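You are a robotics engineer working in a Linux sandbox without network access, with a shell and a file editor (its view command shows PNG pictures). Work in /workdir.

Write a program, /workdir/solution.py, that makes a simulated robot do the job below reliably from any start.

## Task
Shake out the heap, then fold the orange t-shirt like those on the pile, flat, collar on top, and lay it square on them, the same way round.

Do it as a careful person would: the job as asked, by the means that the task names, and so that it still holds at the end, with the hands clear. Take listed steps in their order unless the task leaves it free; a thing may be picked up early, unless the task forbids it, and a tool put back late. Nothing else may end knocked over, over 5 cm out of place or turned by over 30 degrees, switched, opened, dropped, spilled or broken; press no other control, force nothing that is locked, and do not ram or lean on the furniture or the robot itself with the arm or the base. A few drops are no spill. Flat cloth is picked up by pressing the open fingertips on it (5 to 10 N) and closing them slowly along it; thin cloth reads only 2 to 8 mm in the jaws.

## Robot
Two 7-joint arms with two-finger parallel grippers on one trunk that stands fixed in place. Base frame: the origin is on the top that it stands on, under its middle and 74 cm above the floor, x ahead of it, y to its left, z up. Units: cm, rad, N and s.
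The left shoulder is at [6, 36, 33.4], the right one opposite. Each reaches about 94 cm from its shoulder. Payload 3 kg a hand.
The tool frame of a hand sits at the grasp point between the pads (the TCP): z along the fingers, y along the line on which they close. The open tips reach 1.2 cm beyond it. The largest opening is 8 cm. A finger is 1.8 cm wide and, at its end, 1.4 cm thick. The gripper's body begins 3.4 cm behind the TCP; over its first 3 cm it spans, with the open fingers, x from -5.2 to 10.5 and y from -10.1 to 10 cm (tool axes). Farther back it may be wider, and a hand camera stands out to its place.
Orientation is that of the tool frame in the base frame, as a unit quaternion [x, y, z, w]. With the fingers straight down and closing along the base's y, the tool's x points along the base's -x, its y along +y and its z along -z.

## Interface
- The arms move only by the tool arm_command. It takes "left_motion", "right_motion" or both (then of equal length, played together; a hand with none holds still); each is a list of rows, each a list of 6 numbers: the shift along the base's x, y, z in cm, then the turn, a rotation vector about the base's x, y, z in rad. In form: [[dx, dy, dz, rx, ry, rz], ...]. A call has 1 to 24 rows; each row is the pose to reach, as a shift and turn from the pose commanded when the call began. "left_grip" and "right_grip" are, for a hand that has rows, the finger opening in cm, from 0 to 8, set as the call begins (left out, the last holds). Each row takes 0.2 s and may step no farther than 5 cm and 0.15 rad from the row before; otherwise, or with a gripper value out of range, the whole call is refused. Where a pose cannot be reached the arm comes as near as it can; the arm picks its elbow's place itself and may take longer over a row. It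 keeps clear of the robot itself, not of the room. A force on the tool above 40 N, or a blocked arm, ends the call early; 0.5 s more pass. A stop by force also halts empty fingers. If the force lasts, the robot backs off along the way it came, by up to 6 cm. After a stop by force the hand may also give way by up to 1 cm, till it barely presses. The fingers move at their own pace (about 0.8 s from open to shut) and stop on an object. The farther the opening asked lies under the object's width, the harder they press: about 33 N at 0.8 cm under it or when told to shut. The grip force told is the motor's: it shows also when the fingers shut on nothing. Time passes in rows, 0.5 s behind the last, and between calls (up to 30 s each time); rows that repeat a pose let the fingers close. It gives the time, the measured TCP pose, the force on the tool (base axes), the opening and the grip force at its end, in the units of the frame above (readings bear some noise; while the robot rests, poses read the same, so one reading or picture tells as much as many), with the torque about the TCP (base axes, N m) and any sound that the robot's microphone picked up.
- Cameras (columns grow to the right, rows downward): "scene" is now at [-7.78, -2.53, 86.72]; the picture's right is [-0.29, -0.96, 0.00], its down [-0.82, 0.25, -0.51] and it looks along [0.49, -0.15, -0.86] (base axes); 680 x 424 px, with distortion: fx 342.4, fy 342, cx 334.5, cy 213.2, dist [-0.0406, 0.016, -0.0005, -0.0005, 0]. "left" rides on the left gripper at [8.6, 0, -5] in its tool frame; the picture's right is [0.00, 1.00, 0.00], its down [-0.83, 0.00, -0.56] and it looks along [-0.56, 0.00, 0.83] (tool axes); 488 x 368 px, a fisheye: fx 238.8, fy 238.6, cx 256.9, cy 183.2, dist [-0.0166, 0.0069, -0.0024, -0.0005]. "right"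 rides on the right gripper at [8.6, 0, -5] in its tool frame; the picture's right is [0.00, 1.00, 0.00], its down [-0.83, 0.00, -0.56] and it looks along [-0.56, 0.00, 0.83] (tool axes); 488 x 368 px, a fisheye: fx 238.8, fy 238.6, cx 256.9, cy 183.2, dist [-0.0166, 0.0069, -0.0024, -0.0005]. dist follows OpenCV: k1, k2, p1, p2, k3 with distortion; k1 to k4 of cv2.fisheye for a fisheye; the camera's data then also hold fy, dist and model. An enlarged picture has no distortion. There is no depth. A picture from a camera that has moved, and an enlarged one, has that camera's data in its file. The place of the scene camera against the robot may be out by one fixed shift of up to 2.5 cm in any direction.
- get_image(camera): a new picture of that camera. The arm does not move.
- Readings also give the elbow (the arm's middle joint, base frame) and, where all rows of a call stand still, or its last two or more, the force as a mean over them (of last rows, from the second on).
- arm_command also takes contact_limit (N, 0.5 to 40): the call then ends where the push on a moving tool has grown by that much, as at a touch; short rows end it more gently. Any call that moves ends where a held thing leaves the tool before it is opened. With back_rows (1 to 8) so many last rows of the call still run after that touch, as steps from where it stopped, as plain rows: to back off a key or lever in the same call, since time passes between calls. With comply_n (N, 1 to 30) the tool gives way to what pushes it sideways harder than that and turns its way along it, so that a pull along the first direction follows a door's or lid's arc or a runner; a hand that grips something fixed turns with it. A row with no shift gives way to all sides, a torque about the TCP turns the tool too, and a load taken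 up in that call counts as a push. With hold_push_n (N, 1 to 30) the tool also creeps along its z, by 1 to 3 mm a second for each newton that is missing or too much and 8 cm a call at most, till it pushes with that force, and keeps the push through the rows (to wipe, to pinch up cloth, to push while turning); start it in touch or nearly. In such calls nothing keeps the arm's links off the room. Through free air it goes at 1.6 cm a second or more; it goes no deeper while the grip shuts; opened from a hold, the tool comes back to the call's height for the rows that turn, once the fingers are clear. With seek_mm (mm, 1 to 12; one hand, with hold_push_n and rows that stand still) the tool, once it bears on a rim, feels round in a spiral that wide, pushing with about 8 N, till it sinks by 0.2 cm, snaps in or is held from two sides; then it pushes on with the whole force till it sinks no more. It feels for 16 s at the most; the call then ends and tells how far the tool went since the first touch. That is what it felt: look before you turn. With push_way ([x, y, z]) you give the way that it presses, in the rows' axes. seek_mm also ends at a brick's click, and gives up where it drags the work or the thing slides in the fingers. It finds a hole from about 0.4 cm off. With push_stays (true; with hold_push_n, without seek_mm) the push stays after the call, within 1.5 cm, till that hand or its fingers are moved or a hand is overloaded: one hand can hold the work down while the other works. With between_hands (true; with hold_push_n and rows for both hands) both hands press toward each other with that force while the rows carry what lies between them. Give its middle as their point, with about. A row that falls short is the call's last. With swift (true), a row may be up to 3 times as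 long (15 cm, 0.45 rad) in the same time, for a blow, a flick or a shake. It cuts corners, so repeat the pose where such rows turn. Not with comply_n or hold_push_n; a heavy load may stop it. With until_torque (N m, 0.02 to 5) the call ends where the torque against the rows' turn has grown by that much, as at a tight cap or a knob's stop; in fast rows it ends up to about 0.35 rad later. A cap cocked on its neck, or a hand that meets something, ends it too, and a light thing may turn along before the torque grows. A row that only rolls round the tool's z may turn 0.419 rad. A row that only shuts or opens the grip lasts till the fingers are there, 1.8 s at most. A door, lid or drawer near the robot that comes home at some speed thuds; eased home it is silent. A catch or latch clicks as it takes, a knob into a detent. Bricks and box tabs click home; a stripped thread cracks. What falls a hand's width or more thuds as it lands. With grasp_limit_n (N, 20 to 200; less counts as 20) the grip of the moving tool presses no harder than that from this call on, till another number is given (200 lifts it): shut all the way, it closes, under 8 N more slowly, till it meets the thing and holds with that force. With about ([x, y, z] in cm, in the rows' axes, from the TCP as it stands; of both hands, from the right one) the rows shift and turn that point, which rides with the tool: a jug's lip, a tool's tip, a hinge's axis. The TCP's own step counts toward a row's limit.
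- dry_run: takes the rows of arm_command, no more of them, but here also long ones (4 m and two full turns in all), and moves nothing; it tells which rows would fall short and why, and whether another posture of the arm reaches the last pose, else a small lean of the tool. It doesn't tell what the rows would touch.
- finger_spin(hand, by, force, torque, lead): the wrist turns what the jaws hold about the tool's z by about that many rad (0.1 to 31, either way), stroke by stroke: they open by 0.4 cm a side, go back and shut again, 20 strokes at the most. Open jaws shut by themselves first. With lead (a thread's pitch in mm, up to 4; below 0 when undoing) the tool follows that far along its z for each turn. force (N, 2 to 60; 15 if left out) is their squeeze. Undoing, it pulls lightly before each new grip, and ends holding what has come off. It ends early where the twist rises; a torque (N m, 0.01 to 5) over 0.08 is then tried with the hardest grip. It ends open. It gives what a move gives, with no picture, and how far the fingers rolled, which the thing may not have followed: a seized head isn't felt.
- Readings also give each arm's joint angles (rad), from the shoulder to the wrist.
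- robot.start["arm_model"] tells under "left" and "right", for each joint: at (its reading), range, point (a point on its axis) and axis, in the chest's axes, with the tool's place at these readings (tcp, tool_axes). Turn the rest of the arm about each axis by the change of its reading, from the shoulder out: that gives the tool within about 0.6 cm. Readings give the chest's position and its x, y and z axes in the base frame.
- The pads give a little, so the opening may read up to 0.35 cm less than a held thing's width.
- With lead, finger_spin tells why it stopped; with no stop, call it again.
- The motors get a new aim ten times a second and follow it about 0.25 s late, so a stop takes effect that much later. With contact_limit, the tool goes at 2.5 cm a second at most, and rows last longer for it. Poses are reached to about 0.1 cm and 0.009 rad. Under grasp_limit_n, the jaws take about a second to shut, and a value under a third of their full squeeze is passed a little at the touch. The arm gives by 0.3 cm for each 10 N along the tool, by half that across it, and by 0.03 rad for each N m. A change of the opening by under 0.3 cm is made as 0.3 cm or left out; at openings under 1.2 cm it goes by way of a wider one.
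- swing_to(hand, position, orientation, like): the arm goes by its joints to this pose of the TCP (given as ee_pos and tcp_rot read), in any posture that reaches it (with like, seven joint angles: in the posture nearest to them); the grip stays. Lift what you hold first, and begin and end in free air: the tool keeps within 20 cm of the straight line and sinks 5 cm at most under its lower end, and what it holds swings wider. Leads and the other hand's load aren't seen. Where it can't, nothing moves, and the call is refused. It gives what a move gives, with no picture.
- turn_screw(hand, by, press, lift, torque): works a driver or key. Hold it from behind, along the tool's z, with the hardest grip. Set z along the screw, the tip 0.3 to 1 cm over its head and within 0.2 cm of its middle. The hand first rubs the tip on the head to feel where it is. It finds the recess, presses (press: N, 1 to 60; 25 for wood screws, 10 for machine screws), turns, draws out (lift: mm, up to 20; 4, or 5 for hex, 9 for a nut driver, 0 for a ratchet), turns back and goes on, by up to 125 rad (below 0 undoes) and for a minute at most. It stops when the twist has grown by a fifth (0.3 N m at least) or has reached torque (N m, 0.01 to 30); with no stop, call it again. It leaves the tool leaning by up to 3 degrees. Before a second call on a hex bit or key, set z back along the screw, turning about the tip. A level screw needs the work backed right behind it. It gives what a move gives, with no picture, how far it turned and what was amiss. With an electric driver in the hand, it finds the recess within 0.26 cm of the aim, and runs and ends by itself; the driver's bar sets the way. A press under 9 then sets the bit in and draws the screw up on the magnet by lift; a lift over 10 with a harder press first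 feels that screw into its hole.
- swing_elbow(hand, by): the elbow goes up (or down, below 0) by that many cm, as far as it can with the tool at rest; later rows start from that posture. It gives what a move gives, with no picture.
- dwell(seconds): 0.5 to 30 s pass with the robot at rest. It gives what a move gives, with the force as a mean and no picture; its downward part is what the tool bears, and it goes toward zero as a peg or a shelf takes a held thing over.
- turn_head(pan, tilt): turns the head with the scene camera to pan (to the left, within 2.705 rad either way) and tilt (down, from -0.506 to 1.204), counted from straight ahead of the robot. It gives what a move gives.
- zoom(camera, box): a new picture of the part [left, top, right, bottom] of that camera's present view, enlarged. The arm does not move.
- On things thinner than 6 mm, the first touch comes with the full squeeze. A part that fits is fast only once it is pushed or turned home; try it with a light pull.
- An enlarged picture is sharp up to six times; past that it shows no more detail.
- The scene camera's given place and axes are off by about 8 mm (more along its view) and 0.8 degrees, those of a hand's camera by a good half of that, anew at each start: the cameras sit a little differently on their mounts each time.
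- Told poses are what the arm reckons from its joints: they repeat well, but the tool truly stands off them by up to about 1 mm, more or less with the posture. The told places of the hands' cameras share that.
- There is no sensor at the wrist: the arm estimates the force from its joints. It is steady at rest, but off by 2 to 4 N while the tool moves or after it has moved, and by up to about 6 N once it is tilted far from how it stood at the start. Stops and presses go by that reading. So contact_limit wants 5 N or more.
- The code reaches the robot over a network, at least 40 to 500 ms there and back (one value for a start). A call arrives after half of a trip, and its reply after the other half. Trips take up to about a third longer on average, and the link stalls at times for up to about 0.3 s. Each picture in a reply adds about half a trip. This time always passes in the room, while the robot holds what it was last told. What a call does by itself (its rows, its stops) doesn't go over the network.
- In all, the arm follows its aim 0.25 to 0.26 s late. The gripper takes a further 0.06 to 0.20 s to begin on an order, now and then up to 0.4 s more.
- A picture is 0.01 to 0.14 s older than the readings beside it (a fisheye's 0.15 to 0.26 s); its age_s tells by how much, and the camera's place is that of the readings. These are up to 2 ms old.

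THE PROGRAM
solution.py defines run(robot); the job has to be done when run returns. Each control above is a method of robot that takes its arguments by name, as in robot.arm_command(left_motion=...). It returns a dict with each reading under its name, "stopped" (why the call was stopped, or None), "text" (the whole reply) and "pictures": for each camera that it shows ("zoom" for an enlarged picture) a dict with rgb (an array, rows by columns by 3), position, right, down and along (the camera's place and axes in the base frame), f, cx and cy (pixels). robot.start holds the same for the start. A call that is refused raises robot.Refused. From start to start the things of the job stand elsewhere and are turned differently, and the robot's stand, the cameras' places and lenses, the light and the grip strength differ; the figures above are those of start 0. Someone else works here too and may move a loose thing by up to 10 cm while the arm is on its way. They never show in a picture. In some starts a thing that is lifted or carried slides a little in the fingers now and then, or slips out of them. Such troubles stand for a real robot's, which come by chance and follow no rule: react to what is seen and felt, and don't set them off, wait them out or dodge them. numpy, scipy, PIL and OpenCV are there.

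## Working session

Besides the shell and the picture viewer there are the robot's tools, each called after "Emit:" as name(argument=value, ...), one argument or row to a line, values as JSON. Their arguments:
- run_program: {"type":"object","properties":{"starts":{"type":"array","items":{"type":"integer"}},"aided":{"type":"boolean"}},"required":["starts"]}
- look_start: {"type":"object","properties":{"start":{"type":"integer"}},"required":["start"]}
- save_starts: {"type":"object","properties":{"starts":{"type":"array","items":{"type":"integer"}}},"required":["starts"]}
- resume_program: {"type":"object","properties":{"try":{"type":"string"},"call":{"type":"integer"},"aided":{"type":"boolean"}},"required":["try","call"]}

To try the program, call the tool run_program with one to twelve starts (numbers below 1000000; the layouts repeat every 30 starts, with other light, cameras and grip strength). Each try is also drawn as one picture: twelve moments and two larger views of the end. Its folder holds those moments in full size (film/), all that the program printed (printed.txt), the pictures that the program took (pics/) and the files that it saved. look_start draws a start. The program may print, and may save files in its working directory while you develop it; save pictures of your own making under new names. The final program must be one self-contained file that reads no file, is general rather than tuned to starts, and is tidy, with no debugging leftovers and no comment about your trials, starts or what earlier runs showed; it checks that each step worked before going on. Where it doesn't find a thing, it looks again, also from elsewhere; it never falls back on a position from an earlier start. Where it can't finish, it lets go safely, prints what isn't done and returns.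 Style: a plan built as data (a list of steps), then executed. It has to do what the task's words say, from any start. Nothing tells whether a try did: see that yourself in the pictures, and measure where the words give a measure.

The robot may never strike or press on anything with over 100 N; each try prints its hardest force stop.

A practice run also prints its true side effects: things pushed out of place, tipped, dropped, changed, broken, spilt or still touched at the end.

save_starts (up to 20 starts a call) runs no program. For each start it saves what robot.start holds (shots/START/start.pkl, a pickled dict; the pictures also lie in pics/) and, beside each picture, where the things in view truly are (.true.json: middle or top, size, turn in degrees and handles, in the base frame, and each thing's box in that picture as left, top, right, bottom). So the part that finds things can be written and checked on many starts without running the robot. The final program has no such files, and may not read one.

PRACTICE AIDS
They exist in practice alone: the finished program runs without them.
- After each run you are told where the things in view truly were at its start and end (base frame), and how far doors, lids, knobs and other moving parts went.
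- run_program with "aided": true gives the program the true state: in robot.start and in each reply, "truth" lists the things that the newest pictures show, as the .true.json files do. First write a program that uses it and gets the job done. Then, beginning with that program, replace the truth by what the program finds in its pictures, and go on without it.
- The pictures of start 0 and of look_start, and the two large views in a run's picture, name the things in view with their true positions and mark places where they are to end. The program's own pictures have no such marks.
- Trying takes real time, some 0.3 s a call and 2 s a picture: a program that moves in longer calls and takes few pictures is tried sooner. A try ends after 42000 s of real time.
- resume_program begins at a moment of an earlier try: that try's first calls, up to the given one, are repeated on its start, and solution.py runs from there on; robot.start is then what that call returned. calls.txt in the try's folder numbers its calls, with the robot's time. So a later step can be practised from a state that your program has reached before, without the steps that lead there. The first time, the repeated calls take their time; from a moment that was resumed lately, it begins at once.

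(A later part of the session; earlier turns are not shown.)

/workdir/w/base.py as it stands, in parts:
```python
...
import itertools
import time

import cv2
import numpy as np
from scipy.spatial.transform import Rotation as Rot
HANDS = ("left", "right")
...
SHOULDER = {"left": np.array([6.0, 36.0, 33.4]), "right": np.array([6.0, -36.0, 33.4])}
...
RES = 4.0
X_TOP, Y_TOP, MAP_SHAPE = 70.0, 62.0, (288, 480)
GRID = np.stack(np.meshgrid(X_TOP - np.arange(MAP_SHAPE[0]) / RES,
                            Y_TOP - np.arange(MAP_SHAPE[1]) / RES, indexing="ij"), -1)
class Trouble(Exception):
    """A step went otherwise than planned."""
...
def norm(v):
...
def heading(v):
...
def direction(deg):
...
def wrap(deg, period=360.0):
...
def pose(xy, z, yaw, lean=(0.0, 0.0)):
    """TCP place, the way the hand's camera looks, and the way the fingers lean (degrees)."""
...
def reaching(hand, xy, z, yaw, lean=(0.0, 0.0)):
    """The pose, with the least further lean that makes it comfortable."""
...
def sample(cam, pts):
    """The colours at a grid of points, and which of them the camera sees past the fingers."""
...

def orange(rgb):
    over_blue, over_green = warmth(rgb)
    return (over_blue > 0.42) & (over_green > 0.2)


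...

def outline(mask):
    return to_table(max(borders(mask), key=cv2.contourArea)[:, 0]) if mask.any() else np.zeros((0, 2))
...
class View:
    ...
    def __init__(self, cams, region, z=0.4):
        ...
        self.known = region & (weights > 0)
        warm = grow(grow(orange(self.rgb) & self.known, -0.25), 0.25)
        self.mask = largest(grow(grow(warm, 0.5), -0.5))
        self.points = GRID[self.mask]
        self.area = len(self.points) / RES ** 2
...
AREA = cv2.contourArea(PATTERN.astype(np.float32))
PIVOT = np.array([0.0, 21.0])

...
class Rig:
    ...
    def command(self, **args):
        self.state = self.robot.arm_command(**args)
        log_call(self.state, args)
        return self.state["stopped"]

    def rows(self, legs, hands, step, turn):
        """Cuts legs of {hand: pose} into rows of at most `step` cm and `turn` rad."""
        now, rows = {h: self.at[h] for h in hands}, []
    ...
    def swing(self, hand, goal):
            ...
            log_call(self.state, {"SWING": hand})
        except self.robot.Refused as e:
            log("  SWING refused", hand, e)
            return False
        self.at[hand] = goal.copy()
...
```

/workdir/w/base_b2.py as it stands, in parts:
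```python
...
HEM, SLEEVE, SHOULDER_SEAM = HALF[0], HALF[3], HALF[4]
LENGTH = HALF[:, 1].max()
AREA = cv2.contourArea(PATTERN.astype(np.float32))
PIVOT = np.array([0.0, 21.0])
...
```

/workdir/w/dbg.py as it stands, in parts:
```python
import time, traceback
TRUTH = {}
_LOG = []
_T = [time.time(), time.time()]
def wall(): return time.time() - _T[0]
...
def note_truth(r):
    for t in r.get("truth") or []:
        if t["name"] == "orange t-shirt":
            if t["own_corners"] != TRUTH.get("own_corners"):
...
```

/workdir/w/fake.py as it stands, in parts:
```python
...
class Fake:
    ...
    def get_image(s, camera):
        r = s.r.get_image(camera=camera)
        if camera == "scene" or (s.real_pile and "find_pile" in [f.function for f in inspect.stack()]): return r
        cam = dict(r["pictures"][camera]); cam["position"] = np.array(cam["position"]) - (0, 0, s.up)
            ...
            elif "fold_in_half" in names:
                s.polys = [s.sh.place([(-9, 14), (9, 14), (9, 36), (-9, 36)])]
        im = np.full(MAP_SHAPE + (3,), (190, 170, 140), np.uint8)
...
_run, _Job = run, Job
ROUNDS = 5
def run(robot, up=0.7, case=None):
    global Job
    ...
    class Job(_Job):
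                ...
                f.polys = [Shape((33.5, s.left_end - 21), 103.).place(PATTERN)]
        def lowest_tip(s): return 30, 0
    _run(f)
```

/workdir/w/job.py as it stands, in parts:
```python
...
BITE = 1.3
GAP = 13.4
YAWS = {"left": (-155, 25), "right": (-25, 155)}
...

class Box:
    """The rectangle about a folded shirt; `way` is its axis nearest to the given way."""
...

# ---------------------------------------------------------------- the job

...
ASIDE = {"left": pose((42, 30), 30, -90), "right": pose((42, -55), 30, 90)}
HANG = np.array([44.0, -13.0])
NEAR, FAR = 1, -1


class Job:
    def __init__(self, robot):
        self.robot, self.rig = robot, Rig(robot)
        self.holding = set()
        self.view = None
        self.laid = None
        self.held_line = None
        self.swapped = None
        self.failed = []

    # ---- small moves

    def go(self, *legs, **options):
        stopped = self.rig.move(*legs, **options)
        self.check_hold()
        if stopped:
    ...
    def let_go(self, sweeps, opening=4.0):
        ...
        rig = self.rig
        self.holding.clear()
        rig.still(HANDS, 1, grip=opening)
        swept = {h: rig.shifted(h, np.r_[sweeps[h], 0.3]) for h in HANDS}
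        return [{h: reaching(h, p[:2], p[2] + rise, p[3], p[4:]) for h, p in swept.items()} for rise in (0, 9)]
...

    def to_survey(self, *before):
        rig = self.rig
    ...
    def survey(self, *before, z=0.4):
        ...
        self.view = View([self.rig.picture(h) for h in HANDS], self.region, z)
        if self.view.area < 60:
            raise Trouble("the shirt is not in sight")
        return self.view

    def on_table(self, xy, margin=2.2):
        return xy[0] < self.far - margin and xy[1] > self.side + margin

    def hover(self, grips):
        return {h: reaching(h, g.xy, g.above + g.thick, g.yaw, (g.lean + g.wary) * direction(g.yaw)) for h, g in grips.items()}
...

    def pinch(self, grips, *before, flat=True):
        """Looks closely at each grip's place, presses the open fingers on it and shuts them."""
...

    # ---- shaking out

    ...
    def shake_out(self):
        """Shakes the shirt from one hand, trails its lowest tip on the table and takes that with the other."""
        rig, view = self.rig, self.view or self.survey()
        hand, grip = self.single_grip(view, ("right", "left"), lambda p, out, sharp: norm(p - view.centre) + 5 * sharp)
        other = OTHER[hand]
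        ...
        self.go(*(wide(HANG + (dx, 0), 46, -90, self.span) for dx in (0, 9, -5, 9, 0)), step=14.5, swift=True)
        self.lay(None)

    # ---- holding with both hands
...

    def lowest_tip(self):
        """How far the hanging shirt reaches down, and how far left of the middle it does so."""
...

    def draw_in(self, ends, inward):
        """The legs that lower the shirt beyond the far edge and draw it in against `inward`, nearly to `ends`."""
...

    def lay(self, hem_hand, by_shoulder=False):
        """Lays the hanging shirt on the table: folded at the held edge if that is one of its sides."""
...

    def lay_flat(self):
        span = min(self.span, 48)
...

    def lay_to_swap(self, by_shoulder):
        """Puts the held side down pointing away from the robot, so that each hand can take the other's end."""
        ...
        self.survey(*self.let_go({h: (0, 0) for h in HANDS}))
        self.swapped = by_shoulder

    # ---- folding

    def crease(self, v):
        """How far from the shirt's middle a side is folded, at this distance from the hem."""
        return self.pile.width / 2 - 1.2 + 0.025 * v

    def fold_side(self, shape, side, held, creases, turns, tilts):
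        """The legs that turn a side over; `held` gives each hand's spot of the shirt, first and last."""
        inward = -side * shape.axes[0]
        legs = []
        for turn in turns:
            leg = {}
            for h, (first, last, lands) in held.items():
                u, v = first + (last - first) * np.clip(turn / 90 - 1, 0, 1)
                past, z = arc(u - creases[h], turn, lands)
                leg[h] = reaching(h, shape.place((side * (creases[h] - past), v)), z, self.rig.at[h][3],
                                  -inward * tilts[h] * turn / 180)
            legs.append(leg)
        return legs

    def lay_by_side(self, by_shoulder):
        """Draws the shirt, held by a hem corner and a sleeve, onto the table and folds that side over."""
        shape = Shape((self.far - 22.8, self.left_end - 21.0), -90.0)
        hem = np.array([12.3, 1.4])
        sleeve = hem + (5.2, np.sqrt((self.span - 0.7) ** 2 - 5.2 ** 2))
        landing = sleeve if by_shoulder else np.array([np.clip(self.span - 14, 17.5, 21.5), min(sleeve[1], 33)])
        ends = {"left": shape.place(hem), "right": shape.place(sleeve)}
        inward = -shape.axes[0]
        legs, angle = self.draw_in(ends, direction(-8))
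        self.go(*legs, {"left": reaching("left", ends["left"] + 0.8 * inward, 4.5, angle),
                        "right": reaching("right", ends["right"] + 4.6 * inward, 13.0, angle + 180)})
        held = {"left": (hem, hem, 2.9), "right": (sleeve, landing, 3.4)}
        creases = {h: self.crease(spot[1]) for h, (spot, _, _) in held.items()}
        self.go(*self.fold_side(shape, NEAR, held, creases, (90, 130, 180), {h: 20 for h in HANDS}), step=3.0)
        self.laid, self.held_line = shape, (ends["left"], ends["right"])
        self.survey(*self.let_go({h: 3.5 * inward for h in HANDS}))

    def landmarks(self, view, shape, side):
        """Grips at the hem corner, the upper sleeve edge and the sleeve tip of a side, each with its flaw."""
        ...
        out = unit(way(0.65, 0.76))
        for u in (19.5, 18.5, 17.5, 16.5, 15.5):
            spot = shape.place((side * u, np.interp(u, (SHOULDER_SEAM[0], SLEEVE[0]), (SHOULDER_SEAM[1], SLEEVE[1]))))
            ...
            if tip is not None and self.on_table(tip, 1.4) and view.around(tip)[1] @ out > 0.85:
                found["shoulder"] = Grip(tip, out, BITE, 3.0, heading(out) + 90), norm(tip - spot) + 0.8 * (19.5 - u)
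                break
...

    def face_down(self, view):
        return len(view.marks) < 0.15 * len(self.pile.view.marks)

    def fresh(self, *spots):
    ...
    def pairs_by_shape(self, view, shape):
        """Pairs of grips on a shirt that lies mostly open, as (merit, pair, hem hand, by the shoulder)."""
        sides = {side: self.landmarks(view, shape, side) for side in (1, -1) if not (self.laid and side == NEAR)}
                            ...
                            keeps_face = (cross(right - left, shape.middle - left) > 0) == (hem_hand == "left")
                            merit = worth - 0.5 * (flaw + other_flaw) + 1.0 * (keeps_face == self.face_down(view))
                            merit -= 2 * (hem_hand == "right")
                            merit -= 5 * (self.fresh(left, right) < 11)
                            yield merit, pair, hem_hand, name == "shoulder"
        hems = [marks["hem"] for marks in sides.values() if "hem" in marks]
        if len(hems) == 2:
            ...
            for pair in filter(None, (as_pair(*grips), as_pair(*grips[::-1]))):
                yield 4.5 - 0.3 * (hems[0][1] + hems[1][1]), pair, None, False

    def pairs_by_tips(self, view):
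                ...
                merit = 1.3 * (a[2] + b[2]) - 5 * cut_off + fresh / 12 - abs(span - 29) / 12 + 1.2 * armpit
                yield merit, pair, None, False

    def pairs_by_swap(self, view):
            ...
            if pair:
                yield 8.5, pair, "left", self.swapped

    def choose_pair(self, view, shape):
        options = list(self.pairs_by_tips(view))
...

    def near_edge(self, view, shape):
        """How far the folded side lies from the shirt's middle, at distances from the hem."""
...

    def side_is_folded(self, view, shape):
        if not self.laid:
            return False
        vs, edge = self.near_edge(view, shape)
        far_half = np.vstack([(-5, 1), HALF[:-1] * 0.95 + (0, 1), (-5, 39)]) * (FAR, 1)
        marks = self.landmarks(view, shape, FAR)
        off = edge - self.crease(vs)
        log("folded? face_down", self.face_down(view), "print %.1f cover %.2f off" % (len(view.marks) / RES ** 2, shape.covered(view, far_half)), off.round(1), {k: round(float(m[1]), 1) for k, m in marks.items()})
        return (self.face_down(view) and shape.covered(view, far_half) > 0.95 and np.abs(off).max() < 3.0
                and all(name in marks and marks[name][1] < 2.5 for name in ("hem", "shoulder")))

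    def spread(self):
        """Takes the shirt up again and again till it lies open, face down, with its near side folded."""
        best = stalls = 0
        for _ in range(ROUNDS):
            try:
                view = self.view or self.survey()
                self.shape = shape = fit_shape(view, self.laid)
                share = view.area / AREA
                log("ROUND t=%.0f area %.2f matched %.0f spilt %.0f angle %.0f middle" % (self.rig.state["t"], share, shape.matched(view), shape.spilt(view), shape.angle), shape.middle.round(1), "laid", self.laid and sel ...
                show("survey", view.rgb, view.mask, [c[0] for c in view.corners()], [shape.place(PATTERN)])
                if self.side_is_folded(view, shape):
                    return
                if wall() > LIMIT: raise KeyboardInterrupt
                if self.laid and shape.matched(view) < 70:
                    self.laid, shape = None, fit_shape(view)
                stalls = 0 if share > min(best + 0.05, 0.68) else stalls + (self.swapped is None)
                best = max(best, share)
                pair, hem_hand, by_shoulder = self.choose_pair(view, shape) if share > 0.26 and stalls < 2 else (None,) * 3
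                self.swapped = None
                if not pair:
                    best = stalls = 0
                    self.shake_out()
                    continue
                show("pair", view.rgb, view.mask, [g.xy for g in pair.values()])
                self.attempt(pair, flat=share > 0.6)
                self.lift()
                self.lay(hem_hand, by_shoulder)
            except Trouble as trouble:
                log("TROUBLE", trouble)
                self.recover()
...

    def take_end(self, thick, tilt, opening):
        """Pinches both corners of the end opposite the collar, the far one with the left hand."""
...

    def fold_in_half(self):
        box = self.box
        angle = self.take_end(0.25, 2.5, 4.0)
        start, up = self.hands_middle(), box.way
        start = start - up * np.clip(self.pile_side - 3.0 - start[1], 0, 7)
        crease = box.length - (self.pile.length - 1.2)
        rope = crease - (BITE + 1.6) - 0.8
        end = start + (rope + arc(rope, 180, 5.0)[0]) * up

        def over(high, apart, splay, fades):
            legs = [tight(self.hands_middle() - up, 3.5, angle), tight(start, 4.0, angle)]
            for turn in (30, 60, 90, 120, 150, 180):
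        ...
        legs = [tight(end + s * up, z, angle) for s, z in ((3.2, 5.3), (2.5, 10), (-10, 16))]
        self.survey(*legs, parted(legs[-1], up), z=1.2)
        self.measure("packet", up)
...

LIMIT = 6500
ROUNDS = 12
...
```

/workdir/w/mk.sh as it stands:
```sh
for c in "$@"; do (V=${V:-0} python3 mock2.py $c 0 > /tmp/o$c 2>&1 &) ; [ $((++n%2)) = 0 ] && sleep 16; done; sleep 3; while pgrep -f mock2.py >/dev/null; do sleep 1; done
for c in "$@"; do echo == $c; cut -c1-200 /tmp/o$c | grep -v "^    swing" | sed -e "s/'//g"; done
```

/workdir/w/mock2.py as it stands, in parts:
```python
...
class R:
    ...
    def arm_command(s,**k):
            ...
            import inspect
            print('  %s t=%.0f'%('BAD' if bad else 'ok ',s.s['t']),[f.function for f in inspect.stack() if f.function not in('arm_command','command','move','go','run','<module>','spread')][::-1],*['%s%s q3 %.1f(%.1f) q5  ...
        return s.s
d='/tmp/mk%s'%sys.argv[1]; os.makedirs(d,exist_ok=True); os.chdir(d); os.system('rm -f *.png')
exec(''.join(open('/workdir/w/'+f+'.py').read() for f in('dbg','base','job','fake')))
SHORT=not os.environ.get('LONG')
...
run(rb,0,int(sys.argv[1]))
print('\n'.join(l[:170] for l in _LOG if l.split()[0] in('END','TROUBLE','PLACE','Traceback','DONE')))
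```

```bash
cd /workdir/w; cp job.py job_b3c.py; cp base.py base_b3c.py; python3 - <<'E'
import re
b=open('base.py').read()
b=b.replace('''import time

import cv2''','''import time
from collections import namedtuple

import cv2''')
b=b.replace('''def orange(rgb):
    over_blue, over_green = warmth(rgb)
    return (over_blue > 0.42) & (over_green > 0.2)
''','''def orange(rgb, glare=0.36):
    """Where the picture shows the cloth; a paler hue counts where its red is overexposed."""
    over_blue, over_green = warmth(rgb)
    return (over_blue > 0.42) & (over_green > 0.2) | (rgb[..., 0] > 240) & (over_blue > glare) & (over_green > 0.07)
''')
b=b.replace('''def outline(mask):''','''def main_patch(mask):
    """The largest patch, without specks and cracks."""
    return largest(grow(grow(grow(grow(mask, -0.25), 0.25), 0.5), -0.5))


def outline(mask):''')
b=b.replace('''        warm = grow(grow(orange(self.rgb) & self.known, -0.25), 0.25)
        self.mask = largest(grow(grow(warm, 0.5), -0.5))
''','''        self.mask = main_patch(orange(self.rgb) & self.known)
''')
b=b.replace('''        self.state = self.robot.arm_command(**args)
        log_call(self.state, args)
''','''        try:
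            self.state = self.robot.arm_command(**args)
        except self.robot.Refused as refusal:
            return str(refusal)
        log_call(self.state, args)
''')
b=b.replace('''        except self.robot.Refused as e:
            log("  SWING refused", hand, e)
''','''        except self.robot.Refused:
            log("  SWING refused", hand)
''')
open('base.py','w').write(b)

j=open('job.py').read()
def rep(a,c,n=1):
    global j
    assert j.count(a)>=1,a
    j=j.replace(a,c)
def between(a,z,c):
    global j
    i=j.index(a); k=j.index(z,i)
    j=j[:i]+c+j[k:]
rep("GAP = 13.4","GAP = 14.2")
between("class Box:","# ---------------------------------------------------------------- the job",'''# ---------------------------------------------------------------- what is measured

HANG = np.array([44.0, -13.0])


class Hanging:
    """The shirt between the raised hands, from a picture of the scene camera."""

    Z, Y = np.meshgrid(np.arange(44.5, -2, -1 / RES), np.arange(32, -32, -1 / RES), indexing="ij")
    SPOTS = np.dstack([np.full(Z.shape, HANG[0]), HANG[1] + Y, Z])

    def __init__(self, cam, span, left_limit):
        rgb, seen = sample(cam, self.SPOTS)
        cloth = main_patch(orange(rgb, 0.27) & seen & (self.Y < min(24, left_limit - HANG[1])))
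        pale = cv2.morphologyEx(1 - warmth(rgb)[0], cv2.MORPH_TOPHAT, disc(1.5))
        marks = (pale > 0.14) & grow(cloth, -1.25) & (self.Z < 39)
        self.shows_front = marks.sum() > 18 * RES ** 2
        self.by_side = 27 < span < 39.5 and cloth.sum() > 31.5 * span * RES ** 2
        self.hem_leftward = 0.0
        if self.by_side:
            depths = np.where(cloth, 46 - self.Z, 0).max(0)
            cuff = self.Y[cloth & (self.Z < self.Z[cloth].min() + 4)].mean()
            lower_edge = np.stack([self.Y[0], depths], -1)[depths > 20]
            armpits = [self.dip(lower_edge[side * (lower_edge[:, 0] - cuff) >= 0]) for side in (1, -1)]
            chest = self.Y[marks].mean() if self.shows_front else 0.0
            self.hem_leftward = armpits[0] - armpits[1] - 0.5 * cuff - 0.7 * chest
        show("face", np.where(marks[..., None], np.uint8((255, 0, 255)), rgb), cloth)
        log("HANG fill %.1f print %.0f hem_leftward %.1f" % (cloth.sum() / span / RES ** 2, marks.sum() / RES ** 2, self.hem_leftward), self.by_side)

    @staticmethod
    def dip(edge):
        """How far a stretch of the lower edge stays behind its convex hull."""
        if len(edge) < 5:
            return 0.0
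        hull = cv2.convexHull(np.float32(np.vstack([edge, edge[[0, -1]] * (1, 0)])))
        return max(cv2.pointPolygonTest(hull, (float(y), float(depth)), True) for y, depth in edge)


class Box:
    """The rectangle about a folded shirt; `way` is its axis nearest to the given way."""

    def __init__(self, view, way):
        along = np.roll(view.outline, 12, 0) - view.outline
        angle = np.degrees(np.angle(np.exp(4j * np.arctan2(along[:, 1], along[:, 0])).sum())) / 4
        self.angle = heading(way) + wrap(angle - heading(way), 90)
        self.across, self.way = self.axes = np.array([direction(self.angle - 90), direction(self.angle)])
        low, high = np.percentile(view.points @ self.axes.T, [4, 96], axis=0)
        self.middle = (low + high) / 2 @ self.axes
        self.width, self.length = self.size = (high - low) / 0.92
        self.fill = view.area / self.size.prod()
        self.jut = self.overhang(view)
        self.corners = self.middle + np.array([(1, 1), (1, -1), (-1, -1), (-1, 1)]) * self.size / 2 @ self.axes  #dbg

    def overhang(self, view):
        """How far the cloth in a view reaches past this rectangle, across it and along it."""
        return np.abs((view.points - self.middle) @ self.axes.T).max(0) - self.size / 2


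class Pile(Box):
    """The top of the pile from two pictures; `way` runs from its collar to its fold."""

    REGION = (GRID[..., 1] > 8) & (GRID[..., 0] > 12) & (GRID[..., 0] < 56)

    def __init__(self, cams, heights):
        patch = grow(View(cams[:1], self.REGION, 4.0).mask, -2.5)
        if patch.sum() < 60 * RES ** 2:
            raise Trouble("the pile is not in sight")
        spots = GRID[patch][None]

        def detail(cam, z):
            blue = sample(cam, np.dstack([spots, np.full(spots.shape[:2], z)]))[0][0, :, 2].astype(float)
            return (blue - blue.mean()) / (blue.std() + 1e-9)

        self.z = max(np.arange(*heights, 0.25), key=lambda z: (detail(cams[0], z) * detail(cams[1], z)).mean())
        self.view = view = View(cams, self.REGION, self.z - 0.5)
        way = np.linalg.eigh(np.cov(view.points.T))[1][:, 1]
        toward_fold = view.marks.mean(0) - view.centre if len(view.marks) else np.array([1.0, 0.0])
        super().__init__(view, way * np.sign(way @ toward_fold))
        log("pile", self.middle.round(1), self.z, "%.1f x %.1f way %.0f print %.1f fill %.2f jut" % (self.width, self.length, self.angle, len(view.marks) / RES ** 2, self.fill), self.jut.round(1))
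        show("pile", view.rgb, view.mask, [], [self.corners])

    def is_plausible(self):
        return 15 < self.width < 22 and 19 < self.length < 26 and self.fill > 0.95 and len(self.view.marks) > 0


''')
rep('''HANG = np.array([44.0, -13.0])
NEAR, FAR = 1, -1
''','''NEAR, FAR = 1, -1
HEM_SPOT, CUFF_U = np.array([12.3, 1.4]), 22.3

# Two grips to lift the shirt by. Where they hold one side: the hand at the hem, and the u of the other's spot.
Hold = namedtuple("Hold", "merit grips hem_hand sleeve_u", defaults=(None, CUFF_U))
''')
rep('''        self.view = None
        self.laid = None
        self.held_line = None
        self.swapped = None
        self.failed = []
''','''        self.failed = []
        self.pile = self.view = self.laid = self.held_line = self.swapped_u = None
        self.face_down = False

    def seconds(self):
        return self.rig.state["t"] - self.robot.start["t"]
''')
rep('''            self.holding.clear()
            self.laid = self.held_line = None
''','''            self.holding.clear()
            self.laid = self.held_line = None
''')
rep('''        if self.view.area < 60:
            raise Trouble("the shirt is not in sight")
        return self.view
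''','''        if self.view.area < 60:
            self.go(ASIDE)
            self.view = View([self.rig.picture("scene")], self.region, z)
            self.to_survey()
        if self.view.area < 60:
            raise Trouble("the shirt is not in sight")
        return self.view
''')
between("    def pinch(self","    # ---- shaking out",'''    def catch(self, grips):
        """Presses the open fingers on the cloth and shuts them."""
        self.go(*({h: g.pose(height) for h, g in grips.items()} for height in (3.5, 1.1, 0.3)))
        self.rig.still(grips, min(3 + int(3 * max(g.thick for g in grips.values())), 24), hold_push_n=7)
        self.rig.still(grips, 1, grip=0, hold_push_n=7)
        self.holding |= {h for h in grips if self.rig.width(h) > 0.1}
        log("PINCH", {h: (g.xy.round(1).tolist(), round(float(g.depth), 1), round(g.yaw), g.lean, self.rig.width(h)) for h, g in grips.items()})

    def pinch(self, grips, *before, flat=True):
        """Looks closely at each grip's place and takes the cloth there, deeper in where it is missed."""
        todo = dict(grips)
        for _ in range(3):
            self.go(*before, self.hover(todo), grip={h: g.opening for h, g in todo.items()})
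            if not any(g.wary for g in grips.values()):
                self.rig.straighten(todo, 0.4)
            for h, g in todo.items():
                self.aim(h, g, flat)
            self.catch(todo)
            todo, before, flat = {h: g for h, g in todo.items() if h not in self.holding}, (), False
            if not todo:
                return
            for g in todo.values():
                g.depth += 0.5
        raise Trouble("the fingers did not catch the cloth")

    # ---- finding things

    def find_table(self):
        self.to_survey()
        self.robot.turn_head(pan=-0.1, tilt=0.85)
        self.scene = self.rig.picture("scene")
        self.far, self.side = table_edges(self.rig.picture("right"))

    def pile_pictures(self, y=25, z=40):
        cams = []
        for x in (36, 50):
            self.go({"left": pose((x, y), z, -90, (0, 20))})
            cams.append(self.rig.picture("left"))
        return cams

    def find_pile(self):
        """Measures the pile, from other places if need be, and lays out the room to work in beside it."""
        self.to_survey()
        for vantage in ((25, 40), (34, 46), (16, 46)):
            try:
                pile = Pile(self.pile_pictures(*vantage), (1.0, 12.0))
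            except Trouble:
                continue
            if pile.is_plausible():
                self.pile = pile
                break
        if self.pile is None:
            raise Trouble("the pile is not in sight")
        self.pile_side = self.pile.view.outline[:, 1].min()
        self.left_end = float(np.clip(self.pile_side - 7.5, 7, 12))
        table = (GRID[..., 0] < self.far + 0.3) & (GRID[..., 0] > 10) & (GRID[..., 1] > self.side + 0.3)
        self.region = table & (GRID[..., 1] < 24) & ~grow(self.pile.view.mask, 3.0)
        log("table %.1f %.1f left_end %.1f" % (self.far, self.side, self.left_end))

''')
rep('''        rig, view = self.rig, self.view or self.survey()
        hand, grip = self.single_grip''','''        rig, view = self.rig, self.survey()
        hand, grip = self.single_grip''')
rep("        self.lay(None)\n","        self.lay(Hold(0, None))\n")
between("    def lowest_tip(self):","    def draw_in(",'''    def look_at_hanging(self):
        return Hanging(self.rig.closeup(self.scene, Hanging.SPOTS[::20, ::20]), self.span, self.pile_side - 4)

''')
between("    def lay(self, hem_hand","    def lay_flat(",'''    def lay(self, hold):
        """Lays the hanging shirt on the table: folded at the held edge if that is one of its sides."""
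        hanging = self.look_at_hanging()
        self.failed, self.face_down = [], hanging.shows_front
        hem_hand = "left" if hanging.hem_leftward + {"left": 4, "right": -4, None: 0}[hold.hem_hand] > 0 else "right"
        sleeve_u = hold.sleeve_u if hem_hand == hold.hem_hand else CUFF_U
        log("LAY", hanging.by_side, hem_hand, hold.hem_hand, "u %.1f" % sleeve_u, "front" if self.face_down else "back")
        if not hanging.by_side:
            self.lay_flat()
        elif hem_hand == "left":
            self.lay_by_side(sleeve_u)
        else:
            self.lay_to_swap(sleeve_u)

''')
rep("def lay_to_swap(self, by_shoulder):","def lay_to_swap(self, sleeve_u):")
rep("        self.swapped = by_shoulder\n","        self.swapped_u = sleeve_u\n")
between("    def crease(self, v):","    def landmarks(",'''    def crease(self, v):
        """How far from the shirt's middle a side is folded, at this distance from the hem."""
        return self.pile.width / 2 - 0.8 + 0.022 * v

    def fold_side(self, shape, side, held, turns):
        """The legs that turn a side over. `held` gives for each hand its spot of the shirt, its crease,
        and its height and tilt at the end. A long flap stops short, or it would drag its crease along."""
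        legs = []
        for turn in turns:
            leg = {}
            for h, ((u, v), crease, lands, tilt) in held.items():
                short = (0.3 + 0.38 * (u - HEM_SPOT[0])) * np.clip(turn / 90 - 1, 0, 1)
                past, z = arc(u - short - crease, turn, lands)
                leg[h] = reaching(h, shape.place((side * (crease - past), v)), z, self.rig.at[h][3],
                                  side * shape.axes[0] * tilt * turn / 180)
            legs.append(leg)
        return legs

    def lay_by_side(self, sleeve_u):
        """Draws the shirt, held by a hem corner and a sleeve, onto the table and folds that side over."""
        shape = Shape((self.far - 23.3, self.left_end - 21.0), -92.0)
        sleeve = HEM_SPOT + (4.0, np.sqrt((self.span - 0.7) ** 2 - 4.0 ** 2))
        ends = {"left": shape.place(HEM_SPOT), "right": shape.place(sleeve)}
        legs, angle = self.draw_in(ends, direction(-8))
        self.go(*legs, {"left": reaching("left", shape.place(HEM_SPOT - (1.5, 0)), 4.5, angle),
                        "right": reaching("right", shape.place((12.6, sleeve[1])), 0.9 * sleeve_u - 7.15, angle + 180)})
        held = {"left": (HEM_SPOT + (0, 0.6), self.crease(HEM_SPOT[1]), 2.9, 20),
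                "right": ((sleeve_u, sleeve[1] - 1.2), self.crease(sleeve[1]), 3.4, 20)}
        self.go(*self.fold_side(shape, NEAR, held, (90, 130, 180)), step=3.0)
        self.laid, self.held_line = shape, (ends["left"], ends["right"])
        self.survey(*self.let_go({h: -3.5 * shape.axes[0] for h in HANDS}))

''')
rep("for u in (19.5, 18.5, 17.5, 16.5, 15.5):","for u in np.arange(21.5, 15, -1):")
rep("norm(tip - spot) + 0.8 * (19.5 - u)","norm(tip - spot) + 0.5 * (21.5 - u)")
rep('''    def face_down(self, view):
        return len(view.marks) < 0.15 * len(self.pile.view.marks)
''','''    def lies_face_down(self, view):
        return self.face_down and len(view.marks) < 0.3 * len(self.pile.view.marks)
''')
rep('"""Pairs of grips on a shirt that lies mostly open, as (merit, pair, hem hand, by the shoulder)."""','"""The holds on a shirt that lies mostly open."""')
rep("keeps_face == self.face_down(view)","keeps_face == self.lies_face_down(view)")
rep('''                            yield merit, pair, hem_hand, name == "shoulder"
''','''                            u = abs(shape.own(upper.caught())[0]) if name == "shoulder" else CUFF_U
                            yield Hold(merit, pair, hem_hand, u)
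''')
rep("yield 4.5 - 0.3 * (hems[0][1] + hems[1][1]), pair, None, False","yield Hold(4.5 - 0.3 * (hems[0][1] + hems[1][1]), pair)")
rep("                yield merit, pair, None, False\n","                yield Hold(merit, pair)\n")
rep('yield 8.5, pair, "left", self.swapped','yield Hold(8.5, pair, "left", self.swapped_u)')
between("    def choose_pair(","    def near_edge(",'''    def choose_hold(self, view, shape):
        holds = list(self.pairs_by_tips(view))
        if self.swapped_u:
            holds += self.pairs_by_swap(view)
        if view.area > 0.5 * AREA and shape.matched(view) > 62:
            holds += self.pairs_by_shape(view, shape)
        holds = [hold for hold in sorted(holds, key=lambda hold: -hold.merit) if not self.has_failed(hold.grips.values())]
        log("options", [(round(float(o[0]), 1), o[2], round(float(o[3]), 1)) for o in holds[:6]])
        for hold in holds[:6]:
            low = {h: g.pose(0) for h, g in hold.grips.items()}
            if self.rig.feasible(self.hover(hold.grips), low, *self.raising(low["left"][:3], low["right"][:3])[:2]):
                return hold
        return None

''')
between("    def side_is_folded(","    def take_end(",'''    def side_is_folded(self, view, shape):
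        """Whether the shirt lies face down, its near side folded in far enough and its far side smooth."""
        vs, edge = self.near_edge(view, shape)
        far_half = np.vstack([(-5, 1), HALF[:-1] * 0.95 + (0, 1), (-5, 39)]) * (FAR, 1)
        marks = self.landmarks(view, shape, FAR)
        off = edge - self.crease(vs)
        log("folded? face_down", self.lies_face_down(view), "print %.1f cover %.2f off" % (len(view.marks) / RES ** 2, shape.covered(view, far_half)), off.round(1), {k: round(float(m[1]), 1) for k, m in marks.items()})
        return (self.lies_face_down(view) and shape.covered(view, far_half) > 0.95 and np.abs(off).max() < 2.4
                and all(name in marks and marks[name][1] < 2.5 for name in ("hem", "shoulder")))

    def spread(self):
        """Takes the shirt up again and again till it lies open, face down, with its near side folded."""
        best = stalls = 0
        while self.seconds() < GIVE_UP:
            view = self.view or self.survey()
            self.shape = shape = fit_shape(view, self.laid)
            share = view.area / AREA
            log("ROUND t=%.0f area %.2f matched %.0f spilt %.0f angle %.0f middle" % (self.rig.state["t"], share, shape.matched(view), shape.spilt(view), shape.angle), shape.middle.round(1), "laid", self.laid and self.laid.middle.round(1))
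            show("survey", view.rgb, view.mask, [c[0] for c in view.corners()], [shape.place(PATTERN)])
            if self.laid and self.side_is_folded(view, shape):
                return
            if wall() > LIMIT: raise KeyboardInterrupt  #dbg
            if self.laid and shape.matched(view) < 70:
                self.laid, shape = None, fit_shape(view)
            stalls = 0 if share > min(best + 0.05, 0.68) else stalls + (not self.swapped_u)
            best = max(best, share)
            hold = self.choose_hold(view, shape) if share > 0.26 and stalls < 2 else None
            self.swapped_u = None
            if not hold:
                break
            show("pair", view.rgb, view.mask, [g.xy for g in hold.grips.values()])
            try:
                self.attempt(hold.grips, flat=share > 0.6)
                self.lift()
                self.lay(hold)
            except Trouble as trouble:
                print("Setback while spreading the shirt:", trouble)
                log("TROUBLE", trouble)
                self.recover()
        raise Trouble("the shirt does not lie open")

    def fold_far_side(self):
        """Draws the shirt outward by its far side and folds that in, evening out the near side's error."""
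        view, shape = self.view, self.shape
        marks = self.landmarks(view, shape, FAR)
        pair = as_pair(marks["hem"][0], marks["shoulder"][0])
        if not pair:
            raise Trouble("the far side is out of reach")
        near_line = np.polyfit(*self.near_edge(view, shape), 1)
        self.pinch(pair)
        outward, up = -shape.axes[0], shape.axes[1]
        shift = outward * np.clip(self.far - 12.2 - shape.middle[0], 3, 12)
        shift += up * np.clip(pair["left"].tip[1] + 8.5 - self.pile_side, 0, 3)
        held = {}
        for h, stretch, lands, tilt in (("left", -0.5, 3.0, 20), ("right", 1.0, 3.8, 6)):
            spot = shape.own(pair[h].caught()) * (FAR, 1) + (0, stretch)
            held[h] = spot, 1.5 * self.crease(spot[1]) - 0.5 * np.polyval(near_line, spot[1]), lands, tilt
        self.shape = shape = Shape(shape.middle + shift, shape.angle)
        self.laid = self.held_line = None
        log("FAR", {h: (v[0].round(1).tolist(), round(float(v[1]), 1)) for h, v in held.items()}, shape.middle.round(1), shape.angle, near_line.round(3))
        drawn = {h: reaching(h, shape.place(held[h][0] * (FAR, 1)), 2.3, pair[h].yaw) for h in HANDS}
        self.go(drawn, *self.fold_side(shape, FAR, held, (45, 90, 130, 180)), step=2.6)
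        self.box = Box(self.survey(*self.let_go({"left": -3.5 * outward, "right": 3.0 * up}), z=0.7), up)
        self.measured("strip")  #dbg

    def measured(self, name):  #dbg
        box = self.box  #dbg
        log("MEASURE", name, box.middle.round(1), "%.0f %.1f x %.1f fill %.2f jut" % (box.angle, box.width, box.length, box.fill), box.jut.round(1))
        show(name, self.view.rgb, self.view.mask, [], [box.corners])
        self.rig.closeup(self.scene, np.dstack([GRID, np.zeros(MAP_SHAPE)])[50:210:20, 170:430:20])  #dbg
#dbg
    def misfolded(self, length, slack):
        """What is amiss with the folded shirt on the table, if anything."""
        box = self.box
        if abs(box.width - self.pile.width) > 2.0 or abs(box.length - length) > slack:
            return f"it measures {box.width:.1f} by {box.length:.1f} cm"
        if box.fill < 0.95 or (box.jut > (1.5, slack)).any():
            return "it is not square, or a part sticks out"
        return None

    def check_strip(self):
        return self.misfolded(LENGTH, 3.0)

    def check_packet(self):
        return self.misfolded(self.pile.length + 0.3, 2.0)

''')
between("    def fold_in_half(","        def over(high",'''    def fold_in_half(self):
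        """Lays the hem over toward the collar, leaving the collar's part as long as the pile."""
        box = self.box
        angle = self.take_end(0.25, 2.5, 4.0)
        start, up = self.hands_middle(), box.way
        rope = min(box.length, LENGTH) - (self.pile.length + 0.5) - 3.7
        way_over = rope + arc(rope, 180, 5.0)[0]
        start = start - up * np.clip(min(way_over - 23 - start[1], self.pile_side - 3.0 - start[1]), 1, 7)
        end = start + way_over * up

''')
between('''        self.survey(*legs, parted(legs[-1], up), z=1.2)''',"@@@END" if False else "LIMIT = 6500",'''        self.box = Box(self.survey(*legs, parted(legs[-1], up), z=1.2), up)
        self.measured("packet")  #dbg

    # ---- onto the pile

    def lay_on_pile(self):
        """Carries the packet hanging from its fold and lays it down from the collar on, which turns it over."""
        rig, box = self.rig, self.box
        self.find_pile()
        self.to_survey()
        pile, angle = self.pile, self.take_end(0.8, 5.0, 4.5)
        start, up, rope = self.hands_middle(), box.way, box.length + 0.5
        high, goal = pile.z + rope + 6, line_angle(np.zeros(2), pile.across)
        self.go(tight(start + 2 * up, 7, angle), tight(start + 8 * up, 18, angle),
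                tight(np.array([40, start[1] + 8 * up[1]]), high, angle), tight(np.array([42.0, 4.0]), high, goal), step=3.0)
        rig.closeup(self.scene, np.array([(42, y, z) for y in (-14, 22) for z in (4, 38)]))  #dbg

        def over(s, z, lean):
            return tight(pile.middle + s * pile.way, pile.z + z, goal, -lean * pile.way)

        edge = pile.length / 2
        self.go(over(3, rope + 5, 35), step=3.5)
        for inside, lean in itertools.product((-1.0, 0.5, 2.0, 3.5, 5.0, 7.0), (45, 65)):
            s = inside - edge
            legs = [over(s, rope + 3.5, lean), over(s, rope - 0.5, lean), over(s + 2.5, rope - 3.0, lean),
                    over(min(s + 12, 3), rope - 11, 45), over(edge - 4.3, 6.0, 40), over(edge - 1.8, 3.6, 40)]
            if rig.feasible(*legs):
                break
        log("PLACE", inside, lean)
        self.go(legs[0], step=3.0, rest=3)
        self.go(*legs[1:], step=2.2)
        legs = self.let_go({h: 3.0 * pile.way for h in HANDS}, 4.5)
        self.go(*legs, {"left": pose((46, 40), 30, -90, (0, 10)), "right": pose((46, 5), 32, 90)}, {"right": ASIDE["right"]})

    def check_stack(self):
        """What is amiss with the shirt on the pile, if anything."""
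        pile = self.pile
        stack = Pile(self.pile_pictures(), (pile.z + 2, pile.z + 5))
        self.go({"left": pose((45, 2), 40, -90)})
        self.final_picture(stack)  #dbg
        if len(stack.view.marks) < 0.4 * len(pile.view.marks):
            return "its front is not on top"
        shift = (stack.view.marks.mean(0) - pile.view.marks.mean(0)) @ pile.axes.T
        log("DONE print shift", shift.round(1), "overhang", pile.overhang(stack.view).round(1), "turn %.0f" % wrap(stack.angle - pile.angle))
        if (np.abs(shift) > (2.2, 2.8)).any() or (pile.overhang(stack.view) > 2.4).any():
            return "it is not square on the pile"
        return "a part sticks out" if (stack.jut > (1.5, 2.0)).any() else None

    def final_picture(self, stack):  #dbg
        self.robot.turn_head(pan=0.55, tilt=0.95)  #dbg
        self.rig.closeup(self.rig.picture("scene"), np.array([[*(self.pile.middle + d), 4] for d in ((18, 18), (-18, -18), (18, -18), (-18, 18))]))  #dbg
        log("FINAL", TRUTH, TRUTH_ALL)
        self.robot.turn_head(pan=-0.1, tilt=0.85)  #dbg
#dbg
    def take_back(self):
        """Fetches the shirt from on or beside the pile and puts it on the table."""
        pile = self.pile
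        self.to_survey()
        if View([self.rig.picture(h) for h in HANDS], self.region).area > 150:
            return
        beside = View(self.pile_pictures(), Pile.REGION & ~grow(pile.view.mask, 4.5), pile.z / 2)
        spot = beside.points[norm(beside.points - beside.centre).argmin()] if beside.area > 40 else pile.middle + 6 * pile.way
        grip = Grip(spot, pile.way, 0.0, opening=6.0).taken_by("left", heading(spot - SHOULDER["left"][:2]))
        if not grip:
            raise Trouble("the shirt is out of reach")
        grip.thick = pile.z + 4
        self.go(self.hover({"left": grip}), grip={"left": grip.opening})
        self.rig.straighten(["left"])
        self.catch({"left": grip})
        self.recover()


# ---------------------------------------------------------------- the plan

# `check` tells what is amiss after the action. After a setback, `undo` runs and the plan goes on from `again`.
Step = namedtuple("Step", "name action check again undo", defaults=(None, None, None))

PLAN = [
    Step("find the table", Job.find_table, again="find the table"),
    Step("find the pile", Job.find_pile, again="find the table"),
    Step("shake out the heap", Job.shake_out, again="shake out the heap"),
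    Step("spread the shirt and fold one side in", Job.spread, again="find the pile"),
    Step("fold the other side in", Job.fold_far_side, Job.check_strip, "spread the shirt and fold one side in"),
    Step("fold it in half", Job.fold_in_half, Job.check_packet, "shake out the heap"),
    Step("lay it on the pile", Job.lay_on_pile, Job.check_stack, "find the pile", Job.take_back),
]
LAST_FRESH_START, GIVE_UP, MOST_SETBACKS = 750, 1100, 15


def run(robot):
    job, names = Job(robot), [step.name for step in PLAN]
    index = setbacks = 0
    while index < len(PLAN):
        step = PLAN[index]
        log("STEP", step.name)
        try:
            step.action(job)
            flaw = step.check and step.check(job)
            if flaw and index < 6: log("FLAW", flaw); flaw = None  #dbg
            if flaw and job.seconds() < LAST_FRESH_START:
                raise Trouble(flaw)
            if flaw:
                print(f"Not neat after '{step.name}': {flaw}.")
            index += 1
        except Trouble as trouble:
            print(f"Setback at '{step.name}': {trouble}.")
            log("TROUBLE", trouble)
            job.recover()
            setbacks += 1
            if setbacks > MOST_SETBACKS or job.seconds() > GIVE_UP:
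                print("Not done:", "; ".join(names[index:]))
                return
            if step.undo:
                job.try_to(step.undo)
                job.survey(); show("back", job.view.rgb, job.view.mask); return  #dbg
            if wall() > LIMIT: raise KeyboardInterrupt  #dbg
            index = names.index(step.again)
@@@''')
j=j[:j.index("@@@")]
rep('''    def to_survey(self, *before):''','''    def try_to(self, action):
        try:
            action(self)
        except Trouble as trouble:
            print(f"Setback: {trouble}.")
            log("TROUBLE", trouble)
            self.recover()

    def to_survey(self, *before):''')
rep('''            try:
                self.attempt(hold.grips, flat=share > 0.6)
                self.lift()
                self.lay(hold)
            except Trouble as trouble:
                print("Setback while spreading the shirt:", trouble)
                log("TROUBLE", trouble)
                self.recover()
''','''            self.try_to(self.lift_and_lay, hold, share > 0.6)
''')
rep('''    def try_to(self, action):
        try:
            action(self)
''','''    def try_to(self, action, *args):
        try:
            action(*args)
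''')
rep("job.try_to(step.undo)","job.try_to(step.undo, job)")
rep('''    def spread(self):''','''    def lift_and_lay(self, hold, flat):
        self.attempt(hold.grips, flat=flat)
        self.lift()
        self.lay(hold)

    def spread(self):''')
open('job.py','w').write(j)
b=open('base.py').read()
b=b.replace("PIVOT = np.array([0.0, 21.0])","LENGTH = HALF[:, 1].max()\nPIVOT = np.array([0.0, 21.0])")
open('base.py','w').write(b)
d=open('dbg.py').read()
d=d.replace("TRUTH = {}","TRUTH = {}\nTRUTH_ALL = {}\nLIMIT = 7000").replace('''        if t["name"] == "orange t-shirt":''','''        if t["name"] != "orange t-shirt": TRUTH_ALL[t["name"]] = t
        else:''')
open('dbg.py','w').write(d)
open('tail.py','w').write('''

_plain_run = run
def run(robot):
    try:
        _plain_run(robot)
    except KeyboardInterrupt:
        log("END time")
    except Exception:
        log(traceback.format_exc())
        print(traceback.format_exc()[-300:])
    print("wall %.0f" % wall())
''')
E
cat dbg.py base.py job.py tail.py > /tmp/s.py; python3 -m pyflakes /tmp/s.py 2>&1 | head; python3 -c "exec(open('/tmp/s.py').read())"
```

```text
python3.13: No module named pyflakes
```

```bash
cd /workdir/w; python3 - <<'E'
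j=open('job.py').read()
j=j.replace('''        view, shape = self.view, self.shape
        marks = self.landmarks(view, shape, FAR)
        pair = as_pair(''','''        view, shape = self.view, self.shape
        self.laid = self.held_line = None
        marks = self.landmarks(view, shape, FAR)
        pair = as_pair(''').replace('''shape.angle)
        self.laid = self.held_line = None
        log("FAR"''','''shape.angle)
        log("FAR"''')
open('job.py','w').write(j)
f=open('fake.py').read()
f=f.replace('"find_pile"','"pile_pictures"').replace("        def lowest_tip(s): return 30, 0\n",'''        def look_at_hanging(s):
            class H: by_side = s.span < 39; shows_front = True; hem_leftward = 0.0
            return H
        def final_picture(s, stack): pass
''').replace("s.polys = [s.sh.place([(-9, 14), (9, 14), (9, 36), (-9, 36)])]","s.polys = [s.sh.place([(-9, 18), (9, 18), (9, 40), (-9, 40)])]\n            elif \"take_back\" in names:\n                s.polys = []")
f=f.replace("ROUNDS = 5\n","").replace("    _run(f)","    PLAN[2] = PLAN[2]._replace(action=Job.shake_out)\n    if f.case % 3 == 0: PLAN[6] = PLAN[6]._replace(check=lambda j: j.check_stack() or 'test')\n    _run(f)")
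open('fake.py','w').write(f)
m=open('mock2.py').read()
m=m.replace("('dbg','base','job','fake')","('dbg','base','job','tail','fake')").replace("'Traceback','DONE')","'Traceback','DONE','FLAW','FAR')").replace("'run','<module>'","'run','_plain_run','try_to','lift_and_lay','<module>'")
open('mock2.py','w').write(m)
E
bash mk.sh 0 1 2 3
```

```text
== 0
  BAD t=35 [attempt, pinch] l[50.  1. 14.] q3 -0.1(0.1) q5 0.1 e 0.0 el 5 | r[23.  1. 14.] q3 1.5(1.5) q5 0.6 e 0.0 el -13 | 17 fore-hand
  BAD t=58 [lay, lay_by_side] l[22.  6.  4.] q3 -0.0(0.1) q5 0.1 e 0.0 el 9 | r[ 19. -31.  11.] q3 -1.3(1.3) q5 0.6 e 0.3 el -0 | 33 hand-wrist
  BAD t=60 [lay, lay_by_side] l[29.  5.  3.] q3 0.2(0.2) q5 0.4 e 0.0 el 14 | r[ 31. -30.   3.] q3 -2.1(2.1) q5 0.8 e 0.0 el 12 | 32 hand-wrist
  BAD t=90 [fold_in_half, take_end, pinch, catch] l[51.  3.  2.] q3 -0.1(0.1) q5 0.3 e 0.0 el 24 | r[37.  4.  2.] q3 0.0(0.1) q5 0.8 e 0.0 el 18 | 12 fore-hand
  BAD t=96 [fold_in_half] l[ 50. -23.   5.] q3 0.0(0.1) q5 0.3 e 0.0 el 24 | r[ 35. -23.   5.] q3 0.0(0.2) q5 1.2 e 0.0 el 12 | 11 fore-hand
  BAD t=101 [fold_in_half, survey, to_survey] l[51.  4. 19.] q3 -0.2(0.2) q5 0.3 e 0.0 el 17 | r[ 36. -20.  19.] q3 -0.2(0.2) q5 1.1 e 0.0 el 3 | 10 fore-hand
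  BAD t=125 [lay_on_pile] l[45.  8. 34.] q3 -0.2(0.2) q5 0.3 e 0.0 el 8 | r[39. -4. 34.] q3 -0.2(0.3) q5 1.4 e 0.0 el -11 | 10 fore-hand
  BAD t=142 [lay_on_pile] l[46. 40. 30.] q3 -0.5(0.6) q5 0.5 e 0.0 el 1 | r[ 42. -55.  30.] q3 -1.0(1.0) q5 1.1 e 0.0 el -5 | 21 wrist-hand
Setback at lay it on the pile: test.
wall 14
FAR {left: ([12.4, 1.4], 8.3), right: ([19.6, 32.8], 9.3)} [ 43.2 -15.9] -92.0 [0.  8.8]
PLACE -1.0 45
DONE print shift [-0.3  0. ] overhang [-0.  -0.1] turn -0
TROUBLE test
== 1
  BAD t=27 [lay, lay_by_side] l[22.  6.  4.] q3 -0.1(0.2) q5 0.2 e 0.0 el 10 | r[ 19. -29.  11.] q3 1.3(1.3) q5 0.5 e 0.5 el -1 | 29 hand-fore
  BAD t=29 [lay, lay_by_side] l[29.  5.  3.] q3 0.1(0.1) q5 0.5 e 0.0 el 13 | r[ 31. -29.   3.] q3 0.9(1.3) q5 0.6 e 0.0 el -0 | 29 hand-fore
  BAD t=58 [fold_in_half, take_end, pinch, catch] l[51.  3.  2.] q3 -0.1(0.1) q5 0.3 e 0.0 el 24 | r[37.  4.  2.] q3 0.0(0.1) q5 0.8 e 0.0 el 18 | 12 fore-hand
  BAD t=65 [fold_in_half] l[ 50. -23.   5.] q3 0.0(0.1) q5 0.3 e 0.0 el 24 | r[ 35. -23.   5.] q3 0.0(0.2) q5 1.2 e 0.0 el 12 | 11 fore-hand
  BAD t=69 [fold_in_half, survey, to_survey] l[51.  4. 19.] q3 -0.2(0.2) q5 0.3 e 0.0 el 17 | r[ 36. -20.  19.] q3 -0.2(0.2) q5 1.1 e 0.0 el 3 | 10 fore-hand
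  BAD t=94 [lay_on_pile] l[45.  8. 34.] q3 -0.2(0.2) q5 0.3 e 0.0 el 8 | r[39. -4. 34.] q3 -0.2(0.3) q5 1.4 e 0.0 el -11 | 10 fore-hand
  BAD t=110 [lay_on_pile] l[46. 40. 30.] q3 -0.5(0.6) q5 0.5 e 0.0 el 1 | r[ 42. -55.  30.] q3 -1.0(1.0) q5 1.1 e 0.0 el -5 | 21 wrist-hand
wall 10
FAR {left: ([12.4, 1.4], 8.3), right: ([19.6, 32.8], 9.3)} [ 43.2 -15.9] -92.0 [0.  8.8]
PLACE -1.0 45
DONE print shift [-0.3  0. ] overhang [-0.  -0.1] turn -0
== 2
  BAD t=35 [attempt, pinch] l[50.  1. 14.] q3 -0.1(0.1) q5 0.1 e 0.0 el 5 | r[23.  1. 14.] q3 1.5(1.5) q5 0.6 e 0.0 el -13 | 17 fore-hand
  BAD t=58 [lay, lay_by_side] l[22. 11.  4.] q3 -0.0(0.2) q5 0.2 e 0.0 el 9 | r[ 19. -26.  11.] q3 -1.1(1.2) q5 0.5 e 0.5 el -0 | 29 wrist-hand
  BAD t=60 [lay, lay_by_side] l[29. 10.  3.] q3 0.2(0.3) q5 0.4 e 0.0 el 14 | r[ 31. -25.   3.] q3 -2.2(2.2) q5 0.5 e 0.0 el 13 | 31 wrist-hand
  BAD t=91 [fold_in_half, take_end, pinch, catch] l[51. 10.  2.] q3 0.1(0.1) q5 0.2 e 0.0 el 25 | r[37. 11.  2.] q3 -0.0(0.0) q5 0.6 e 0.0 el 18 | 12 fore-hand
  BAD t=98 [fold_in_half] l[ 50. -21.   5.] q3 0.2(0.2) q5 0.2 e 0.0 el 25 | r[ 35. -21.   5.] q3 -0.2(0.2) q5 1.2 e 0.0 el 12 | 12 fore-hand
  BAD t=102 [fold_in_half, survey, to_survey] l[51.  4. 19.] q3 -0.0(0.1) q5 0.2 e 0.0 el 18 | r[ 35. -20.  19.] q3 -0.4(0.4) q5 1.1 e 0.0 el 4 | 10 fore-hand
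wall 12
FAR {left: ([12.5, 1.2], 8.4), right: ([19.7, 32.8], 9.3)} [43.3 -9.4] -92.0 [0.  8.5]
PLACE -1.0 45
DONE print shift [0.2 0.1] overhang [-0.1  0.1] turn 0
== 3
  BAD t=27 [lay, lay_by_side] l[22. 11.  4.] q3 -0.0(0.3) q5 0.3 e 0.0 el 9 | r[ 19. -24.  11.] q3 1.3(1.5) q5 0.6 e 0.2 el -7 | 28 wrist-hand
  BAD t=29 [lay, lay_by_side] l[29. 10.  3.] q3 0.1(0.2) q5 0.5 e 0.0 el 13 | r[ 32. -24.   3.] q3 0.8(1.3) q5 0.7 e 0.0 el -5 | 29 hand-wrist
  BAD t=60 [fold_in_half, take_end, pinch, catch] l[51. 10.  2.] q3 0.1(0.1) q5 0.2 e 0.0 el 25 | r[37. 11.  2.] q3 -0.0(0.0) q5 0.6 e 0.0 el 18 | 12 fore-hand
  BAD t=66 [fold_in_half] l[ 50. -21.   5.] q3 0.2(0.2) q5 0.2 e 0.0 el 25 | r[ 35. -21.   5.] q3 -0.2(0.2) q5 1.2 e 0.0 el 12 | 12 fore-hand
  BAD t=70 [fold_in_half, survey, to_survey] l[51.  4. 19.] q3 -0.0(0.1) q5 0.2 e 0.0 el 18 | r[ 35. -20.  19.] q3 -0.4(0.4) q5 1.1 e 0.0 el 4 | 10 fore-hand
Setback at lay it on the pile: test.
wall 12
FAR {left: ([12.5, 1.2], 8.4), right: ([19.7, 32.8], 9.3)} [43.3 -9.4] -92.0 [0.  8.5]
PLACE -1.0 45
DONE print shift [0.2 0.1] overhang [-0.1  0.1] turn 0
TROUBLE test
```

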